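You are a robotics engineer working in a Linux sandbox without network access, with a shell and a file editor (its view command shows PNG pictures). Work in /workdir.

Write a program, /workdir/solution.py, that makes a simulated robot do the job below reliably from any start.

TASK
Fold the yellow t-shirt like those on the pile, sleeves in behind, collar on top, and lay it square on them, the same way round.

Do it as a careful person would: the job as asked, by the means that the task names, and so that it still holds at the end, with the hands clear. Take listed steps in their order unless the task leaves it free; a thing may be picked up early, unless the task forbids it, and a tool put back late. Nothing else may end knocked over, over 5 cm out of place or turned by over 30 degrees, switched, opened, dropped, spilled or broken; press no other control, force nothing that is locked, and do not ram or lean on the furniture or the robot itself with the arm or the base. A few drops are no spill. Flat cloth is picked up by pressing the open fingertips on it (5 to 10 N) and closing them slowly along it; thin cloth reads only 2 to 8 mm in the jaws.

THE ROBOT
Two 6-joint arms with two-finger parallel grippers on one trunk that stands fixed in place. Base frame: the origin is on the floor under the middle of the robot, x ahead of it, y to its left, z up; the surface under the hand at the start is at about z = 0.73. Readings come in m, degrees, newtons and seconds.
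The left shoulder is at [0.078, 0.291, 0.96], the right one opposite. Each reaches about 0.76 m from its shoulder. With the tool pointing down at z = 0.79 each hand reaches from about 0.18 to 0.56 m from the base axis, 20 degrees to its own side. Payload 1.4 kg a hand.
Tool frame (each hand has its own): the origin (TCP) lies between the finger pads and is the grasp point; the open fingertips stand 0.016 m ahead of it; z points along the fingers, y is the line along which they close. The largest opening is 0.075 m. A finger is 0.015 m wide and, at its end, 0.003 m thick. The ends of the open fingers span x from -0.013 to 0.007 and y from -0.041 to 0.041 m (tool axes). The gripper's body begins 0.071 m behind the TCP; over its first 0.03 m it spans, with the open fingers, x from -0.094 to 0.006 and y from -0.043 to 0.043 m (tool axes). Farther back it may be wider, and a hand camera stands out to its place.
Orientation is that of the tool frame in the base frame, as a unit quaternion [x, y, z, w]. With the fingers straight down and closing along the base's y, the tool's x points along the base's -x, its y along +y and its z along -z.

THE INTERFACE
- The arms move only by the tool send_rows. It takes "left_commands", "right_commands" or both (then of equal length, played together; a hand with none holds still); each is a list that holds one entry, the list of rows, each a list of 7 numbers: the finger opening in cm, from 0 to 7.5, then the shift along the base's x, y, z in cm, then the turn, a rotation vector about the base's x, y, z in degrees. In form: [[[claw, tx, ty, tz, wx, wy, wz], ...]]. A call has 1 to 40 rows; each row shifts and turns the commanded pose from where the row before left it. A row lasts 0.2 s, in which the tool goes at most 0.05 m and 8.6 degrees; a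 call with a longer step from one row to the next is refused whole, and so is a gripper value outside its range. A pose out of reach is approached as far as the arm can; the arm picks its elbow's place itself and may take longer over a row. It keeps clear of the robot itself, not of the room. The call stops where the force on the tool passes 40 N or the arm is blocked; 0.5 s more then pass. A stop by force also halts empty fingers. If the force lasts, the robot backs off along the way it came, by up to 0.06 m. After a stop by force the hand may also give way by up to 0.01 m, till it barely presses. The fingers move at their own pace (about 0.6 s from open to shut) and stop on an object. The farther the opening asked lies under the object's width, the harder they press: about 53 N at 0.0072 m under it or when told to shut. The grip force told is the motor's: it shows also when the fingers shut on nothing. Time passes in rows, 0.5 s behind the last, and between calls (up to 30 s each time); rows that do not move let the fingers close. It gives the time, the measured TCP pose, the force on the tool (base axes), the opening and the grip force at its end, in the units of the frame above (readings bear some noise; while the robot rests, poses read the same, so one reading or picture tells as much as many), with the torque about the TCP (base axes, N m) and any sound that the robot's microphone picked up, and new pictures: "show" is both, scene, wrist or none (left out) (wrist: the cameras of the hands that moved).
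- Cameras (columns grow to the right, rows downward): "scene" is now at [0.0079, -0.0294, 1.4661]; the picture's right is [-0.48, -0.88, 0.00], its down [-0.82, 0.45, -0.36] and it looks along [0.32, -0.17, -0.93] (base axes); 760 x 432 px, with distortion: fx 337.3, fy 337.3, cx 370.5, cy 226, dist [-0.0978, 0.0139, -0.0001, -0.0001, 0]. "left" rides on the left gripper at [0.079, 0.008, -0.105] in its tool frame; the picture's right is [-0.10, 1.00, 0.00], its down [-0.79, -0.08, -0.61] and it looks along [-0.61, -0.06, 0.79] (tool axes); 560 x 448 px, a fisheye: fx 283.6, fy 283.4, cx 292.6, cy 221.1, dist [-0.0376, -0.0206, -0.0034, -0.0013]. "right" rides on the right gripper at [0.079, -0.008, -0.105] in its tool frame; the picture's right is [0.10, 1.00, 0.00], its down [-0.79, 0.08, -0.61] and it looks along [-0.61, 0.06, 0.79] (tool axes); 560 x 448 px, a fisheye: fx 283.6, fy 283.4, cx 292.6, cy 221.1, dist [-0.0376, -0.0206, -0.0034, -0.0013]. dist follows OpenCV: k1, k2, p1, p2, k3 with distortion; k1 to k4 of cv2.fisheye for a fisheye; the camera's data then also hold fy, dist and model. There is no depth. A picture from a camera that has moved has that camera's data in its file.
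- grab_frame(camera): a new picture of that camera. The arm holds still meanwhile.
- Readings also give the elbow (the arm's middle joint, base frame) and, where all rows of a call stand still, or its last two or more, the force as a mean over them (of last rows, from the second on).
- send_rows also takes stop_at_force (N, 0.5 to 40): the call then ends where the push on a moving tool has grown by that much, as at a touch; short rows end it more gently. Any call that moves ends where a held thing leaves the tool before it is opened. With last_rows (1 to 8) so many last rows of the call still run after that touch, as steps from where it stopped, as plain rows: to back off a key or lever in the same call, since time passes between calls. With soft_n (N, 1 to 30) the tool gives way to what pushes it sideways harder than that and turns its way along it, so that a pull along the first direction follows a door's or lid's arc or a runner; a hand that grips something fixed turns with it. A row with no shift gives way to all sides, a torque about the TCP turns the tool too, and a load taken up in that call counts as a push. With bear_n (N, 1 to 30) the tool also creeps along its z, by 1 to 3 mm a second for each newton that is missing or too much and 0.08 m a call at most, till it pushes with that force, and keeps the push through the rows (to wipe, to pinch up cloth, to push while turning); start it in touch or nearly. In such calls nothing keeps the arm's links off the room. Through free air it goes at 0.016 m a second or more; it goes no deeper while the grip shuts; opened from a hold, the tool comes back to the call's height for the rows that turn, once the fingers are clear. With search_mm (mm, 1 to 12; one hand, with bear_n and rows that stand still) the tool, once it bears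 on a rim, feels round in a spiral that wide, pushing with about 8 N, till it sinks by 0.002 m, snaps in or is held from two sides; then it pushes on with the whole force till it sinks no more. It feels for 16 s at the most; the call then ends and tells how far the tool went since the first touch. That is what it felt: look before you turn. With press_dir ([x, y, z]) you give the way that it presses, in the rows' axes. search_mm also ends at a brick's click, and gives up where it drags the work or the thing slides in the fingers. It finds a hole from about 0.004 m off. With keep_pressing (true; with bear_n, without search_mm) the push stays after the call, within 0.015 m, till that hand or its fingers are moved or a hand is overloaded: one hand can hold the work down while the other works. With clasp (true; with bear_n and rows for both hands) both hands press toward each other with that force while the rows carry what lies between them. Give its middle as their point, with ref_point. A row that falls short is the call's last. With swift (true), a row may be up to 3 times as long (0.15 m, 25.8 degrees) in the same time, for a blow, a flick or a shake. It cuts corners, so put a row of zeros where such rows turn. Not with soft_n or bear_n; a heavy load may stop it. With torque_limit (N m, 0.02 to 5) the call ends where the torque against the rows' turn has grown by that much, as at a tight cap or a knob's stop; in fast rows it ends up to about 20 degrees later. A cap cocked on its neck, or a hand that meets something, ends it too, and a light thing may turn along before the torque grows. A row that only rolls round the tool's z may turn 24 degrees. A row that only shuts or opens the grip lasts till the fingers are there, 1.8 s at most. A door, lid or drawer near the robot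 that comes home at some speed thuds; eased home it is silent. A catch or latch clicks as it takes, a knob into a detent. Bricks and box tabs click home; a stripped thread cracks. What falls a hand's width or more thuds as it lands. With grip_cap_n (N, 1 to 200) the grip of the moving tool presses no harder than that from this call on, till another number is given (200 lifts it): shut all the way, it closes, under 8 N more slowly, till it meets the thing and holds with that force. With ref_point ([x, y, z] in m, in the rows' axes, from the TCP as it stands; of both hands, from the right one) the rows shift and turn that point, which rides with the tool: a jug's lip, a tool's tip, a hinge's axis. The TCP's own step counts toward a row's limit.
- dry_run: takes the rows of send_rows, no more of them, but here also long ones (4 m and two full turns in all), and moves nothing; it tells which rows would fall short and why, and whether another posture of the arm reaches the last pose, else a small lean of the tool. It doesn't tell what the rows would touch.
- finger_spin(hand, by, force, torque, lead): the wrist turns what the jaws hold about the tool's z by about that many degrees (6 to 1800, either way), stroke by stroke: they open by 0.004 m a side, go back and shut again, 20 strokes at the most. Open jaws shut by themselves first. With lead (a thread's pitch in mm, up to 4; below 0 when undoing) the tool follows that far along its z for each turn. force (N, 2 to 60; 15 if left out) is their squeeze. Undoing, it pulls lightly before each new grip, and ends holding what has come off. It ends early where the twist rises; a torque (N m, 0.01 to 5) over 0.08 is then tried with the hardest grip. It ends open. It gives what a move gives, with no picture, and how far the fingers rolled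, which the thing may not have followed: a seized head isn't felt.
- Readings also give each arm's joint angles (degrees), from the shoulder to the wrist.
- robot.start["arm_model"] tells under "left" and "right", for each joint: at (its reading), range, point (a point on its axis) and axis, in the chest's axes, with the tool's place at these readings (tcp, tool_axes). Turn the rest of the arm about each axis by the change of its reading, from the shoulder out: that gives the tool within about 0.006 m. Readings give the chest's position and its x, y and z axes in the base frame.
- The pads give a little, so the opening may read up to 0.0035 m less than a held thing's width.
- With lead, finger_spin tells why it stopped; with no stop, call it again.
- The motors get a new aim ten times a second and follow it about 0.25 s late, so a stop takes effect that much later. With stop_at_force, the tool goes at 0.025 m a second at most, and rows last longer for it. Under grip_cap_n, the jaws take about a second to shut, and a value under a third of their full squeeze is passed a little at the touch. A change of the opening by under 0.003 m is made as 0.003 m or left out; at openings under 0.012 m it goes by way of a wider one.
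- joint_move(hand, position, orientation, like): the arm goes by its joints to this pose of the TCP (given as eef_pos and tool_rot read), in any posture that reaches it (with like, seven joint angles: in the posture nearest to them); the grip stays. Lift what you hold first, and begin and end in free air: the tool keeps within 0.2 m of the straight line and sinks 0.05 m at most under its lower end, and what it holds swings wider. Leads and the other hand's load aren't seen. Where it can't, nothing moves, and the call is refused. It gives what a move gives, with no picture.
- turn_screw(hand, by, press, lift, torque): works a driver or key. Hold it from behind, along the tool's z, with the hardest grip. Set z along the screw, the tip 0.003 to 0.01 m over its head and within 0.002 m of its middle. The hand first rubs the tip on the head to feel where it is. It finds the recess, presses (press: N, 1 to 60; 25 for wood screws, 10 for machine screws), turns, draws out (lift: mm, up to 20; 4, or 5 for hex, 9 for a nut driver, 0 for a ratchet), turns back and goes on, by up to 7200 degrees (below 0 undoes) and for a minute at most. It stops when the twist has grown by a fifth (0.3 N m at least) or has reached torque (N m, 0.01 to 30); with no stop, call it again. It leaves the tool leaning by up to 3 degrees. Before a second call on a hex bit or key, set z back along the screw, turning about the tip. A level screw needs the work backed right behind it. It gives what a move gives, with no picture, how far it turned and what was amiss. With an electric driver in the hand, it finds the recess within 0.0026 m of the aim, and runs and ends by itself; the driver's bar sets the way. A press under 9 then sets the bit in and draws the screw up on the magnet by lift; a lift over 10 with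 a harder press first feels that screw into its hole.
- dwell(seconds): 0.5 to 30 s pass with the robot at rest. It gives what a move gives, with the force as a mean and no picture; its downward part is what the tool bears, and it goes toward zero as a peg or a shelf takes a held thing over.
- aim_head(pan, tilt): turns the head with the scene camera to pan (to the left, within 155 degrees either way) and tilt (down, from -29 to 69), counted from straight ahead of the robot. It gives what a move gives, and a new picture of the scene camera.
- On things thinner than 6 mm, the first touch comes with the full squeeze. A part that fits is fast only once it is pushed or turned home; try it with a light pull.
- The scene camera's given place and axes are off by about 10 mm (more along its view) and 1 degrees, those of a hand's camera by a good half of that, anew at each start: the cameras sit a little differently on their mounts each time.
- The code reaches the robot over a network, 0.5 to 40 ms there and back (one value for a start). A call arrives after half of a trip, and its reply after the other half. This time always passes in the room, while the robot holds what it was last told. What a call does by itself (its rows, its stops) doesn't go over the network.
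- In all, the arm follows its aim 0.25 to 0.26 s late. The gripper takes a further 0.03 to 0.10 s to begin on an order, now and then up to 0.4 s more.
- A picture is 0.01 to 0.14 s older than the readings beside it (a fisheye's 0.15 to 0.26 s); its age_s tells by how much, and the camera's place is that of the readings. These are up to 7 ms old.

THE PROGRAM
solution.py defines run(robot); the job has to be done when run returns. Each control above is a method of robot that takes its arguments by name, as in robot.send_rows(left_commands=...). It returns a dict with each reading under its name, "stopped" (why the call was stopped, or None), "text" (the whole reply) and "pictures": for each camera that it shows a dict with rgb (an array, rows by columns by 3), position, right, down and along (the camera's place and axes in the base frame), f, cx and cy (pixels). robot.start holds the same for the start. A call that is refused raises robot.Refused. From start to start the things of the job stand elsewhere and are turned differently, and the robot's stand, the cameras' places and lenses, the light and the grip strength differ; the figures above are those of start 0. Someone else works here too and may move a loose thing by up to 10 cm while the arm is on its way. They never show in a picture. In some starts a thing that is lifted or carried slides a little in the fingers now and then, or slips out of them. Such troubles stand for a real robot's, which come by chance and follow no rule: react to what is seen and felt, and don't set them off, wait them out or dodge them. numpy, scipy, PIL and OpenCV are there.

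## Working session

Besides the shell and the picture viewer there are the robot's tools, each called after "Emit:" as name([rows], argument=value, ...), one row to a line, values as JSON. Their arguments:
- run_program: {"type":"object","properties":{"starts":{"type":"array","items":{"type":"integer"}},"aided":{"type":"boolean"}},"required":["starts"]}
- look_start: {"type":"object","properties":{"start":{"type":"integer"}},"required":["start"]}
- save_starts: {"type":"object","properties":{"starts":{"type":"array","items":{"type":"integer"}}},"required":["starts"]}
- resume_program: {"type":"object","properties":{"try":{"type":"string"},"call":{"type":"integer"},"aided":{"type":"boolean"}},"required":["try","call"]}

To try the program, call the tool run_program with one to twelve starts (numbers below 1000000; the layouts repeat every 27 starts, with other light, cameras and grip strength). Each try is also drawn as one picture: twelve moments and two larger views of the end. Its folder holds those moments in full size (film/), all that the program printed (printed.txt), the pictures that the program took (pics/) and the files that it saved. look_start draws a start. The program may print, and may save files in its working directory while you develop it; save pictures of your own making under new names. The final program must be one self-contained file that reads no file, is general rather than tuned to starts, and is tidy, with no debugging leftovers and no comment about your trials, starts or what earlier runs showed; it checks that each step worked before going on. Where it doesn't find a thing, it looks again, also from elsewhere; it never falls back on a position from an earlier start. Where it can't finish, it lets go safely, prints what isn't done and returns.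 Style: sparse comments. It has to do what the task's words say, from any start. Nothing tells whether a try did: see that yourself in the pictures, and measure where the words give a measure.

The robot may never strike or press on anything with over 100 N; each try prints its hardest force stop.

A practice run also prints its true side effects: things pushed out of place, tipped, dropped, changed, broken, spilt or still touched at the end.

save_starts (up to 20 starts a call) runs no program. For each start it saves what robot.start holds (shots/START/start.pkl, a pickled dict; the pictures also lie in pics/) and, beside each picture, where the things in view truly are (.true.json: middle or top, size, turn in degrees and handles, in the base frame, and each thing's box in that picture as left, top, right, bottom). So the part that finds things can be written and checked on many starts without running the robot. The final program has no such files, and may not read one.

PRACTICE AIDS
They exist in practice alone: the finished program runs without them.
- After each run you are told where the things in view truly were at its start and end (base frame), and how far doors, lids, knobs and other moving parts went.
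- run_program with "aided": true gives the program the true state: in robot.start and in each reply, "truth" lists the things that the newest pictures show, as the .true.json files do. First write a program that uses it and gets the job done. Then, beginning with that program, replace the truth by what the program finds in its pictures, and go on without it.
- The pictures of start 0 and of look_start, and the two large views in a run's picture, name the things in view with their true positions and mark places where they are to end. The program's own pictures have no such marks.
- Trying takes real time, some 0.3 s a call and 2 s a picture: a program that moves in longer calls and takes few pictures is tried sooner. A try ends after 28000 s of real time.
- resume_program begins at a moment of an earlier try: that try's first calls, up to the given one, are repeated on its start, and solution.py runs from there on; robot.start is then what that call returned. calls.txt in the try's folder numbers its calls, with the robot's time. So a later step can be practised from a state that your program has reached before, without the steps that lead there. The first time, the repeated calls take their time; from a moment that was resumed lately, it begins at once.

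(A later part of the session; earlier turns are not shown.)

```bash
cd /workdir && ls && wc -l src/*.py solution.py && cat src/4_job.py
```

```text
air.py
b.py
b2.py
base.py
build.py
dry.py
exp.py
exp_010.py
exp_015.py
exp_016.py
exp_017.py
exp_018.py
exp_022.py
exp_fold1.py
fake.py
fit2.py
fit3.py
fit4.py
fitcol.py
fl.py
gs.py
head.py
kin.py
kin_018.py
lg.sh
lib.py
log.txt
look.py
m2.py
m2b.py
m2c.py
mk.py
old
pics
ps.py
reach.py
rep.py
rt.py
runs
rz.py
scan.py
see.py
see_022.py
see_new.py
seq.py
seq2.py
setlay.py
setvar.py
sh.py
sh2.py
sh3.py
shots
sk.py
sk2.py
solution.py
src
src_025
src_026
src_027
src_029
src_030
src_031
src_032
ss.py
start0
t1.py
t10.py
t11.py
t12.py
t13.py
t14.py
t15.py
t16.py
t17.py
t18.py
t19.py
t2.py
t20.py
t3.py
t4.py
t5.py
t6.py
t7.py
t8.py
t9.py
tr.py
v
ww.py
    82 src/1_head.py
   216 src/2_kin.py
   229 src/3_see.py
   525 src/4_job.py
    63 src/5_debug.py
  1116 solution.py
  2231 total
# ---------------------------------------------------------------- the job

LOOKOUTS = [(0, 69, 0.33), (14, 69, 0.42), (-10, 64, 0.42)]  # head pan, head tilt, hands' distance from the middle
UPRIGHT, CARRYING, PUSHING = (1.5, 1, 30), (4, 3, 0.5), (6, 3, 2)
PILE_HALF = A([0.1, 0.09])
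NEAR_HOME = 0.034


class Job:
    crease = {'far': 0.078, 'near': 0.088}
    fold, grip, inner = 0.175, 0.112, 0.048
    inset, opening = 0.022, 6.8
    lay = ((-0.04, 0.11), (-0.02, 0.068), (0.002, 0.042), (0, 0.022))
    sweep, leans, push = 4.0, (20, 12.5), 8

    def __init__(self, robot):
        self.robot, self.arms = robot, Arms(robot)
        self.eye, self.lens = np.zeros(3), {h: np.zeros(3) for h in SIDE}
        self.room = self.scene = self.mark = self.home = None
        self.lookout, self.wary = 0, True

    # ---- looking

    def aim_head(self):
        pan, tilt, _ = LOOKOUTS[self.lookout]
        self.robot.aim_head(pan=pan, tilt=tilt)

    def look(self):
        """Parks the hands out of the way and takes a scene picture."""
        arms, wide = self.arms, LOOKOUTS[self.lookout][2]
        park = Stop({h: A([0.36, wide * s, 1.08]) for h, s in SIDE.items()}, dict.fromkeys(SIDE, (0, 50, 0)))
        if not arms.go([park], 'scene'):
            arms.go([Stop({h: arms.tip(h) + [-0.02, 0.03 * s, 0.02] for h, s in SIDE.items()}), park])
            arms.last = self.robot.grab_frame(camera='scene')
        self.scene = arms.last['pictures']['scene']
        arms.skew = dict.fromkeys(SIDE, 0.0)

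    def view(self, height):
        return View(dict(self.scene, position=self.scene['position'] + self.eye), height)

    def survey(self):
        """Finds the shirt, the pile and the wall; the shirt's size sets the scene camera's distance right."""
        self.eye = np.zeros(3)
        view = self.view(0.003)
        fits = [(*view.flat_shirt(mark), mark) for mark in view.prints()]
        if len(fits) < 2 or max(f[1] for f in fits) < 0.6:
            raise Unseen('the flat shirt and the pile are not both seen')
        shirt, _, scale, self.mark = max(fits, key=lambda f: f[1])
        self.eye = (self.scene['position'] - shirt.at(PRINT)) * (1 / scale - 1)
        view = self.view(0.003)
        shirt = view.flat_shirt(self.find(view))[0]
        pile = self.find_pile(~morph(drawn(shirt), cv2.MORPH_DILATE, 25))[0]
        self.room = Room(self.arms.drift, view.wall(shirt), pile)

    def find(self, view):
        """The print of the shirt being folded."""
        marks = view.prints()
        if self.room and marks:
            nearest = min(marks, key=self.room.pile.distance)
            if len(marks) > 1 or nearest.distance(self.room.pile) < 0.08:
                marks.remove(nearest)
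        mark = min(marks, key=self.mark.distance, default=None)
        if mark is None or mark.distance(self.mark) > 0.3:
            raise Unseen("the shirt's print is not seen")
        self.mark = mark
        return mark

    def find_pile(self, where=True):
        """The pile's frame (origin in its middle), its print and its layers."""
        self.find(self.view(0.01))
        view = self.view(PILE_HEIGHT - 0.002)
        mark = max(view.prints(), key=self.mark.distance, default=self.mark)
        if mark.distance(self.mark) < 0.12:
            raise Unseen('the pile is not seen')
        mask = view.garment(mark) & where & (np.linalg.norm(mark.local(GRID), axis=2) < 0.16)
        frame = view.straightened(mark, mask, -0.035, 0.075)
        far = np.percentile(frame.local(GRID[mask])[:, 0], 99.7)
        return frame.moved(far - 0.085, 0.002), mark, view.print_layers(0.002) + [Layer(0, mask, view.height, 0.012)]

    def cloth(self, height):
        """The places (u, v) that the shirt covers, seen from its print."""
        view = self.view(height)
        mark = self.find(view)
        return mark.local(GRID[view.garment(mark)]).T

    def picture(self, hand):
        cam = self.arms.last['pictures'].get(hand) or self.robot.grab_frame(camera=hand)['pictures'][hand]
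        return cam, *self.arms.read(hand), self.arms.gap(hand)

    def correct(self, hands, layers, most=0.04):
        """Sets the hands' drift from their cameras, which also shows whether the cloth is still where it was seen."""
        for hand in hands:
            cam, tip, R, gap = self.picture(hand)
            cam = dict(cam, position=cam['position'] + R.apply(self.lens[hand]))
            drift, skew, share = locate(cam, tip, R, gap, layers, self.arms.drift[hand], most / 3)
            note('locate', hand, drift - self.arms.drift[hand], share)  # DEBUG
            if share > 0.55 and np.linalg.norm(drift - self.arms.drift[hand]) < most:
                trust = np.interp(share, [0.65, 0.9], [0, 0.9])
                self.arms.drift[hand] = drift * [1, 1, trust] + (tip - self.arms.aim[hand][0]) * [0.6, 0.6, 0]
                self.arms.skew[hand] = skew * trust
            elif self.wary:
                raise Again('the cloth is not where it was seen')

    @staticmethod
    def flat_layers(view, shirt, folded):
        def open_side(P):
            return shirt.local(P)[:, 1] * folded < 0.02

        return [Layer(0, drawn(shirt), 0.004, 0.002, open_side)] + view.print_layers(0.003)

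    def calibrate(self):
        """Holds the fingers over plain cloth, to see where they are for their cameras and on the map."""
        view = self.view(0.003)
        shirt = view.flat_shirt(self.find(view))[0]
        angles, todo = dict.fromkeys(SIDE, (shirt.heading, 0, 0)), list(SIDE)
        for u, v, z in ((0.08, 0.095, 0.06), (0.12, 0.09, 0.035)):
            self.arms.go(self.room.route([Stop({h: shirt.at(u, v * s, z) for h, s in SIDE.items()}, angles, 5.0)]), 'wrist')
            for hand in list(todo):
                shift = lens_shift(*self.picture(hand))
                if shift is not None:
                    self.lens[hand] = shift
                    todo.remove(hand)
            if not todo:
                break
        note('lens', self.lens)  # DEBUG
        self.correct(SIDE, self.flat_layers(view, shirt, 0), 0.06)

    # ---- gripping

    def pinch(self, tips, angles, opening, wanted=TWO_PLIES):
        """Presses the open fingers on the cloth and closes them slowly along it."""
        todo = list(tips)
        for left, press in ((2, self.push), (1, self.push + 2), (0, self.push + 4)):
            touch = {h: tips[h] + UP * 0.004 for h in todo}
            self.arms.must([Stop(touch, angles, rows=2), Stop(touch, press=press, rows=2)])
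            self.arms.feel(todo, press)
            path = [Stop(touch, press=press)]
            for i, claw in enumerate(np.arange(opening - 0.45, 1.2, -0.45)):
                path.append(Stop(touch, claw=claw, press=press + 0.3 * (i % 2 == 0)))
            self.arms.must(path + [Stop(touch, claw=0, press=press + 0.6)])
            todo = [h for h in todo if not self.arms.holds(h, wanted if left else ONE_PLY)]
            if not todo:
                return
            touch, wider = {h: touch[h] for h in todo}, min(7.5, opening + 1.2)
            above = {h: p + UP * 0.012 for h, p in touch.items()}
            self.arms.must([Stop(touch, claw=opening, press=2, rows=3), Stop(above, claw=wider, rows=2)])
            opening = wider
        raise Again('the fingers do not take the cloth')

    def lift(self, path, show=None):
        """Plays a path with cloth in both hands; where one has lost it, the other puts it back."""
        start = Stop({h: self.arms.tip(h) + UP * 0.01 for h in SIDE}, self.arms.angles(), step=0.02)
        if not (self.arms.go(path, show) and all(self.arms.holds(h) for h in SIDE)):
            self.arms.go([start])
            raise Again('the shirt slipped from the fingers')

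    def let_go(self, way=0.0):
        """Opens the fingers, draws them back along themselves, then up and apart."""
        arms, angles = self.arms, self.arms.angles()
        tips = {h: arms.tip(h) + way for h in SIDE}
        opening = Stop({h: tips[h] + UP * 0.002 for h in SIDE}, claw={h: max(3.0, arms.claw[h]) for h in SIDE}, rows=3)
        drawn_out = {h: tips[h] - arms.aim[h][1].apply([0, 0, 0.035]) for h in SIDE}
        clear = {h: A([min(p[0], self.room.wall - 0.14), p[1] + 0.1 * SIDE[h], p[2] + 0.06]) for h, p in drawn_out.items()}
        easy = {h: a * [1, 1, 0.3] for h, a in angles.items()}
        arms.go([opening] + self.room.route([Stop(drawn_out, angles, rows=2), Stop(clear, easy)], guess=angles))

    # ---- the sides

    def span(self, shirt, side, near):
        """Where along a crease to grip, and how far back the hands must go to pass the sill on their way up."""
        x, slope = shirt.at(0, side * 0.08)[0], shirt.e[0]
        room = (self.room.wall - 0.112 - x) / slope
        far = np.clip(room, np.clip(room + 0.022, 0.3, 0.33), 0.35)
        back = max(0, far - room)
        return {'near': np.clip((0.236 + self.arms.drift[near][0] - x) / slope + back, 0.028, 0.07), 'far': far}, back

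    def first_side(self, shirt):
        """The side to begin with, and where that fold should leave the shirt for the other side's."""
        middle = shirt.at(0.19)
        side = 1 if middle[1] < 0 else -1
        y = side * max(side * middle[1] + 0.02, 0)
        if side > 0:
            y = max(middle[1] + 0.02, min(y, self.room.pile.origin[1] - 0.29))
        shift = abs(y - middle[1])
        slack = np.degrees((shift - 0.015) / 0.17)
        x = np.clip(middle[0], min(0.4, self.room.wall - 0.262), self.room.wall - 0.262)
        x = min(x, middle[0] + 0.25 * shift)
        return side, Frame((x, y), shirt.heading - np.clip(shirt.heading, -slack, slack)).moved(-0.19)

    def fold_side(self, folded):
        """Lifts the shirt along a crease till the side hangs free, and lays it down again over that side."""
        arms, room, view = self.arms, self.room, self.view(0.003)
        shirt = view.flat_shirt(self.find(view), folded)[0]
        top, drag = (0.148, 0.015) if folded else (0.158, 0.025)
        side, goal = (-folded, shirt.moved(0, -folded * drag)) if folded else self.first_side(shirt)
        near = 'left' if side > 0 else 'right'
        far = other(near)
        span, back = self.span(shirt, side, near)
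        goal = goal.moved(-back if folded else -self.span(goal, side, near)[1])
        note('side', side, far, shirt.origin, shirt.heading, goal.origin, goal.heading, span, back)  # DEBUG
        yaw, opening = dict.fromkeys(SIDE, 0.0), {near: 4.6, far: 4.0}

        def crease(frame, v=0.0, z=0.0, taut=0.002, **options):
            tips = {far: frame.at(span['far'] + taut, side * (self.crease['far'] + v), z),
                    near: frame.at(span['near'] - taut, side * (self.crease['near'] + v), z)}
            angles = {far: (frame.heading + yaw[far], 32, 0), near: (frame.heading + yaw[near], -8, -side * 40)}
            return Stop(tips, angles, **options)

        both = room.postures(crease(goal, 0, 0.04, 0), {near: (2, 1, 1), far: (4, 1, 6)})[0]
        yaw = {h: both[h][0] - goal.heading for h in SIDE}
        stiff = {near: (8, 1, 1), far: (8, 1, 6)}
        stop = crease(shirt, taut=0)
        tips, upright = stop.tips, {h: (*a[:2], 0) for h, a in stop.angles.items()}
        hover = tips[far] + [-0.03, 0.02 * SIDE[far], 0.05]
        aside = hover + [0.01, 0.13 * SIDE[far], 0.04]
        held = tips[near] + UP * 0.018
        layers = self.flat_layers(view, shirt, folded)

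        # The hand at the hem grips first and leans away, to make room for the other arm.
        arms.must(room.route([Stop({near: tips[near] + UP * 0.03, far: aside}, upright, opening)], (3, 1, 3)), 'wrist')
        self.correct([near], layers[:1])
        angles = room.postures(Stop({near: tips[near]}, upright), (8, 1, 30))[0]
        arms.must([Stop({near: held}, angles)])
        self.pinch({near: tips[near]}, angles, opening[near])
        angles = room.postures(Stop({near: held, far: tips[far]}, stop.angles), {**stiff, far: (8, 1, 30)})[0]
        arms.must([Stop({near: held}, {near: angles[near] * [1, 1, 0.5]}, rows=2),
                   Stop({near: held, far: (aside + hover) / 2}, angles),
                   *room.route([Stop({near: held, far: hover}, angles, step=0.03)], stiff)], 'wrist')
        self.correct([far], layers)
        angles = room.postures(Stop({near: held, far: tips[far]}, angles), {**stiff, far: (8, 1, 30)})[0]
        arms.must([Stop({near: held, far: tips[far] + UP * 0.018}, angles)])
        self.pinch({far: tips[far]}, angles, opening[far])

        start, peak = crease(shirt.moved(-back)), crease(goal, -top - drag, top)
        rise = [Stop({h: p + (peak.tips[h] - p) * [f ** 1.3, f ** 1.3, f] for h, p in start.tips.items()},
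                     peak.angles, step=0.025, rows=3 if f < 0.3 else 1) for f in (0.16, 0.45, 0.7, 1)]
        arc = ((0.012 - top, top - 0.004), (0.035 - top, top - 0.022), (-0.075, 0.085), (-0.035, 0.045), (-0.008, 0.022))
        fall = [crease(goal, v - drag, z, step=0.017) for v, z in arc] + [crease(goal, 0, 0.015, step=0.017)]
        room.route(rise + fall, stiff, arms.angles())
        self.lift(rise)
        arms.go(fall)
        self.let_go(goal.n * side * 0.008)
        self.look()
        return side

    def side_is_under(self, side):
        u, v = self.cloth(0.006)
        note('beyond', np.sum((v * side > 0.125) & (v * side < 0.2)) * RES ** 2 * 1e4)  # DEBUG
        return np.sum((v * side > 0.125) & (v * side < 0.2)) * RES ** 2 < 0.004

    # ---- the lower half

    def fold_half(self):
        """Lifts the middle of the strip and lays the chest over the lower half."""
        arms, room, view = self.arms, self.room, self.view(0.008)
        mark = self.find(view)
        mask = view.garment(mark)
        strip = view.straightened(mark, mask, -0.22, 0.07).moved(self.fold - PRINT)
        note('strip', strip.origin, strip.heading, view.sides(strip, mask, [-0.16, -0.09, 0, 0.09, 0.16]))  # DEBUG
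        edges = dict(zip(SIDE, np.median(view.sides(strip, mask, [-0.015, 0, 0.015]), 0)))

        def stop(u, z, apart=0.0, step=0.02, **options):
            tips = {h: strip.at(u, edges[h] + s * (apart - self.inset), z) for h, s in SIDE.items()}
            return Stop(tips, {h: (strip.heading - 90 * s, 28, 0) for h, s in SIDE.items()}, step=step, **options)

        tips, angles = stop(0, 0).tips, room.postures(stop(0, 0), UPRIGHT)[0]
        approach = room.route([stop(0, 0.1, 0.07, 0.04, claw=self.opening)], guess=angles)
        arms.must(approach + [Stop(stop(0, 0.035).tips, angles)], 'wrist')
        self.correct(SIDE, view.print_layers(0.003) + [Layer(0, mask, view.height, 0.004)])
        self.pinch(tips, angles, self.opening, ALL_PLIES)

        x, top = [p[0] for p in tips.values()], 0.155
        ahead = min(0.15, room.wall - 0.11 - max(x))
        behind = min(0.13, min(x) - max(d[0] for d in arms.drift.values()) - 0.225)
        bend = min(ahead - 0.04, 0.185 - behind)
        rise = [stop(0, 0.03, rows=3), stop(0.3 * ahead, 0.65 * top), stop(0.7 * ahead, 0.93 * top), stop(ahead, top)]
        fall = [stop(u, z, step=0.018) for u, z in ((bend, top - 0.003), ((bend - behind) / 2, 0.57 * top), (-behind, 0.02))]
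        note('half', ahead, bend, behind)  # DEBUG
        room.route(rise + fall, guess=angles)
        self.lift(rise)
        arms.go(fall)
        self.let_go(-strip.e * 0.008)
        self.look()

    def half_is_under(self, _):
        u, v = self.cloth(0.015)
        note('length', np.ptp(u[abs(v) < 0.07]))  # DEBUG
        return np.ptp(u[abs(v) < 0.07]) < 0.27

    # ---- the pile

    @staticmethod
    def carrying(frame, u, z, half, tilt, lean=35, **options):
        tips = {h: frame.at(u, s * half, z) for h, s in SIDE.items()}
        return Stop(tips, {h: (frame.heading, tilt[h], -s * lean) for h, s in SIDE.items()}, **options)

    def laying(self, pile, half, tilt):
        return [self.carrying(pile, self.grip - 0.103 + u, PILE_HEIGHT + z, half, tilt, step=0.015) for u, z in self.lay]

    def effort(self, pile):
        """How awkward it is for both hands to stand over a pile here, and the tilts that they need for it."""
        room, path = Room(self.arms.drift, self.room.wall, pile), self.laying(pile, 0.049, dict.fromkeys(SIDE, 12))
        high, low = (room.postures(stop, (3, 1.2, 0.7)) for stop in (path[1], path[-1]))
        return max(high[2], low[2]), {h: min(a[1], 28) for h, a in low[0].items()}

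    def pushing(self, pile, side, gap, z, **options):
        """The left hand's open fingers beside a pile, and what that posture costs."""
        stop = Stop({'left': pile.at(0, side * (PILE_HALF[1] + gap), z)}, {'left': (pile.heading + 90 * side, -12, 0)}, **options)
        stop.angles, _, cost = Room(self.arms.drift, self.room.wall, pile).postures(stop, PUSHING)
        stop.claw = {'left': np.interp(abs(stop.angles['left'][2]), [7, 12, 20], [7.5, 5, 3.5])}
        return stop, cost

    def shortfall(self, pile):
        """How far the pile has to come to the right, and to turn, for the right hand to reach over it."""
        packet, turned = self.cloth(0.015)[1].max(), pile.heading - (self.home or pile).heading
        best = self.effort(pile)[0] - (250 if self.home else 100), 0, 0
        note('effort', best)  # DEBUG
        for d in np.arange(0.03, 0.2, 0.015):
            for angle in np.arange(0, min(350 * d, 27 + turned), 5):
                place, cost = pile.swung(-d, -angle), 4000 * d + 4 * angle + 100 * (d > NEAR_HOME)
                gap = min(self.mark.local(place.at(u, -PILE_HALF[1]))[1] for u in (-PILE_HALF[0], 0.03)) - packet
                if cost < best[0] and gap > 0.035 and place.distance(Frame((0.06, -0.3), 0)) < 0.82:
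                    best = min(best, (cost + self.effort(place)[0] + 0.2 * self.pushing(place, 1, 0, 0.01)[1], d, angle))
        note('effort', best)  # DEBUG
        return -best[1], -best[2]

    def push_pile(self, shift, angle, layers=None):
        """Slides the pile sideways by its foot, with both fingertips of the left hand."""
        arms, pile, side = self.arms, self.room.pile, -np.sign(shift)

        def stop(share, gap, z, **options):
            return self.pushing(pile.swung(shift * share, angle * share), side, gap, z, **options)[0]

        arms.must([stop(0, 0.045, 0.15), stop(0, 0.04, 0.06)], layers and 'wrist')
        if layers:
            self.correct(['left'], layers)
        self.home = self.home or pile
        low = 0.01 - np.clip(arms.read('left')[0][2] - arms.aim['left'][0][2], -0.012, 0.008)
        arms.go([stop(0, 0.03, low, step=0.02)] + [stop(share, -0.005, low, step=0.012) for share in (0, 0.33, 0.66, 1)])
        arms.go([stop(1, 0.025, 0.02, step=0.02), stop(1, 0.04, 0.15)])
        self.room.pile = pile.swung(shift, angle)
        self.look()

    def bring_pile(self):
        """Gives the pile's print and layers, once it lies within both hands' reach."""
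        for left in (2, 1, 0):
            self.room.pile, mark, layers = self.find_pile()
            shift, angle = self.shortfall(self.room.pile) if left else (0, 0)
            note('pile', self.room.pile.origin, self.room.pile.heading, shift, angle)  # DEBUG
            if not shift:
                return mark, layers
            self.push_pile(shift, angle, layers)

    def gather(self, packet, half, tilt, layers):
        """One finger comes down inside each side edge; the other sweeps in along the mat, under all layers."""
        arms, lean = self.arms, dict.fromkeys(SIDE, 0)
        inner = dict.fromkeys(SIDE, np.clip(self.inner, half - 0.05, half - 0.04))

        def stop(hands, share=1.0, press=0.0, z=0.0, out=0.0, **options):
            tips, angles, claw = {}, {}, {}
            for h in hands:
                gap = np.interp(share, [0, 1], [0.016, min(0.075, half - inner[h] + 0.016)]) if share >= 0 else 0.01
                slant = np.interp(gap, [0.015, 0.056], self.leans) + lean[h]
                across, up, _ = unit(slant) * gap / 2
                tips[h] = packet.at(0, SIDE[h] * (inner[h] + out + across), 0.003 + z + up)
                angles[h], claw[h] = (packet.heading, tilt[h], -slant * SIDE[h]), 100 * gap * (share >= 0)
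            return Stop(tips, angles, claw, press, **options)

        arms.must(self.room.route([stop(SIDE, z=0.12, out=0.05)]) + [stop(SIDE, z=0.045, out=0.01)], 'wrist')
        self.correct(SIDE, layers)
        todo, press = list(SIDE), self.sweep
        for left in (2, 1, 0):
            arms.must([stop(todo, z=0.03), stop(todo, rows=3), stop(todo, press=2, rows=2)])
            arms.feel(todo, 2)
            arms.must([stop(todo, press=press, rows=2)])
            arms.feel(todo, press)
            swept = arms.go([stop(todo, share, press) for share in (*np.linspace(1, 0, 12), -1)])
            if swept:
                todo = [h for h in todo if not arms.holds(h, ALL_PLIES if left else ONE_PLY)]
                if not todo:
                    return inner
            arms.go([stop(todo, 0.5, z=0.006, rows=3), stop(todo, z=0.02, out=0.004, rows=2), stop(todo, z=0.045)])
            press += 1 if swept else -1
            for h in todo:
                inner[h] -= 0.011 * swept
                lean[h] -= 4 * (not swept)
            if swept and len(todo) == 1:
                held = other(todo[0])
                arms.go([Stop({held: arms.tip(held) + UP * 0.002}, {held: (packet.heading, tilt[held], -30 * SIDE[held])})])
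        raise Again('the fingers do not take the folded shirt')

    def take_packet(self, tilt):
        """Lifts the folded shirt by both sides; gives the frame between the grips, half their distance and the tilts."""
        view, low = self.view(0.02), self.view(0.012)
        mark = self.find(view)
        mask = low.garment(mark)
        packet = low.straightened(mark, mask, -0.045, 0.06)
        u, v = packet.local(GRID[mask]).T
        packet = packet.moved((u[abs(v) < 0.06].min() + u.max()) / 2 - 0.1 + self.grip)
        note('packet', packet.origin, packet.heading, low.sides(packet, mask, [-0.055, -0.03, 0, 0.03, 0.06]), np.ptp(u))  # DEBUG
        left, right = np.median(low.sides(packet, mask, [-0.01, 0, 0.01]), 0)
        packet, half = packet.moved(0, (left + right) / 2), (left - right) / 2
        over = self.carrying(packet, 0, 0.05, half, tilt, 12)
        tilt = {h: a[1] for h, a in self.room.postures(over, (30, 1, 30))[0].items()}
        inner = self.gather(packet, half, tilt, view.print_layers(0.003) + [Layer(0, mask, low.height, 0.006)])
        packet, half = packet.moved(0, (inner['left'] - inner['right']) / 2), sum(inner.values()) / 2 + 0.004
        back = min(-0.03, self.room.wall - 0.17 - packet.origin[0])
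        rise = [self.carrying(packet, back * 0.3, 0.04, half, tilt, 30, rows=3),
                self.carrying(packet, back * 0.7, 0.1, half, tilt, step=0.025),
                self.carrying(packet, back, 0.17, half, tilt, step=0.025)]
        self.lift(self.room.route(rise, CARRYING), 'both')
        return packet, back, half, tilt

    def stack(self):
        """Sees where the hands are over the pile, then carries the folded shirt there and lays it down."""
        arms, room = self.arms, self.room
        mark, layers = self.bring_pile()
        pile, on_mat, tilt = room.pile, dict(arms.drift), self.effort(room.pile)[1]
        above = [self.carrying(pile, u, PILE_HEIGHT + z, half, tilt, claw=1.5)
                 for u, z, half in ((-0.03, 0.15, 0.07), (0, 0.06, 0.052))]
        arms.go(room.route(above, CARRYING), 'wrist')
        self.correct(SIDE, layers)
        on_pile, arms.skew = dict(arms.drift), dict.fromkeys(SIDE, 0.0)
        arms.go(above[:1])
        arms.drift.update(on_mat)

        packet, back, half, tilt = self.take_packet(tilt)
        self.scene = arms.last['pictures']['scene']
        now = min(self.view(PILE_HEIGHT - 0.002).prints(), key=mark.distance, default=mark)
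        note('pile print', now.distance(mark), now.heading - mark.heading)  # DEBUG
        if 0.015 < now.distance(mark) < 0.12:
            arms.go(room.route([self.carrying(packet, 0, 0.016, half, tilt, step=0.02)], CARRYING))
            raise Again('the pile has been moved')

        path = []
        for share in (0.33, 0.66, 1):
            frame = packet.moved(back).toward(pile.moved(self.grip - 0.103 + self.lay[0][0]), share)
            path.append(self.carrying(frame, 0, 0.17, half, tilt, step=0.025))
            path[-1].tips = {h: p + (1 - share) * (on_pile[h] - arms.drift[h]) for h, p in path[-1].tips.items()}
        arms.drift.update(on_pile)
        arms.skew = dict.fromkeys(SIDE, 0.0)
        path += self.laying(pile, half, tilt)
        room.route(path, CARRYING, arms.angles())
        arms.go(path[:4], 'both')  # DEBUG
        path = path[4:]  # DEBUG
        for _ in range(2):
            if arms.go(path, 'wrist'):
                break
            path = path[-2:]
        angles = arms.angles()
        tips = {h: arms.tip(h) + UP * np.clip(2 * (arms.read(h)[0] - arms.aim[h][0])[2] - 0.006, 0, 0.02) for h in SIDE}

        def apart(v, z, **options):
            """The lower fingers keep their height as they open."""
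            return Stop({h: tips[h] + pile.n * s * v + UP * (z + 0.012 * abs(unit(angles[h][2])[1])) for h, s in SIDE.items()},
                        angles, **options)

        away = room.route([apart(0.045, 0.002, rows=3), apart(0.06, 0.05), apart(0.06, 0.11)], guess=angles)
        arms.go([apart(0.012, 0, claw=3.0, rows=3)] + away)
        room.pile_height = 2 * PILE_HEIGHT
        self.look()

    def misfit(self):
        """How far the print on top lies from its place in the middle of the pile."""
        pile = self.room.pile
        top = min(self.view(PILE_HEIGHT + 0.025).prints(), key=pile.distance, default=None)
        if top is None:
            raise Unseen('no print is seen on the pile')
        note('top', pile.local(top.origin), top.heading - pile.heading)  # DEBUG
        return top

    def return_pile(self):
        """Slides the pile back along the arc that leads to its old place."""
        pile, home = self.room.pile, self.home
        if home and pile.distance(home) > NEAR_HOME:
            shift, turned = pile.distance(home) - 0.015, home.heading - pile.heading
            angle = np.clip(2 * (heading_of(pile.local(home.origin)) - 90), turned - 12, turned + 12)
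            self.push_pile(shift, np.clip(angle, -250 * shift, 250 * shift))

    # ---- the whole

    def attempt(self, step, *args, check=None):
        """Where a step fails or finds things otherwise than seen, it lets go, looks again and begins anew."""
        for left in (3, 2, 1, 0):
            self.wary = left > 1
            try:
                result = step(*args)
                if check and not self.attempt(check, result):
                    raise Again('a fold did not take')
                return result
            except Again as why:
                note('AGAIN', why)  # DEBUG
                if not left:
                    raise Unfinished(why)
                if isinstance(why, Unseen):
                    self.lookout = (self.lookout + 1) % len(LOOKOUTS)
                    self.aim_head()
                self.retreat()

    def retreat(self):
        if self.room and min(self.arms.tip(h)[2] for h in SIDE) < TABLE + 0.15:
            self.let_go()
        self.look()

    def work(self):
        self.aim_head()
        self.look()
        self.attempt(self.survey)
        self.attempt(self.calibrate)
        side = self.attempt(self.fold_side, 0, check=self.side_is_under)
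        self.attempt(self.fold_side, side, check=self.side_is_under)
        self.attempt(self.fold_half, check=self.half_is_under)
        self.attempt(self.stack)
        self.return_pile()
        self.attempt(self.misfit)
        inspect(self)  # DEBUG


def run(robot):
    job = Job(robot)
    try:
        job.work()
    except (Unfinished, robot.Refused) as why:
        print('Not done: the shirt is not folded on the pile;', why)
        job.retreat()
```

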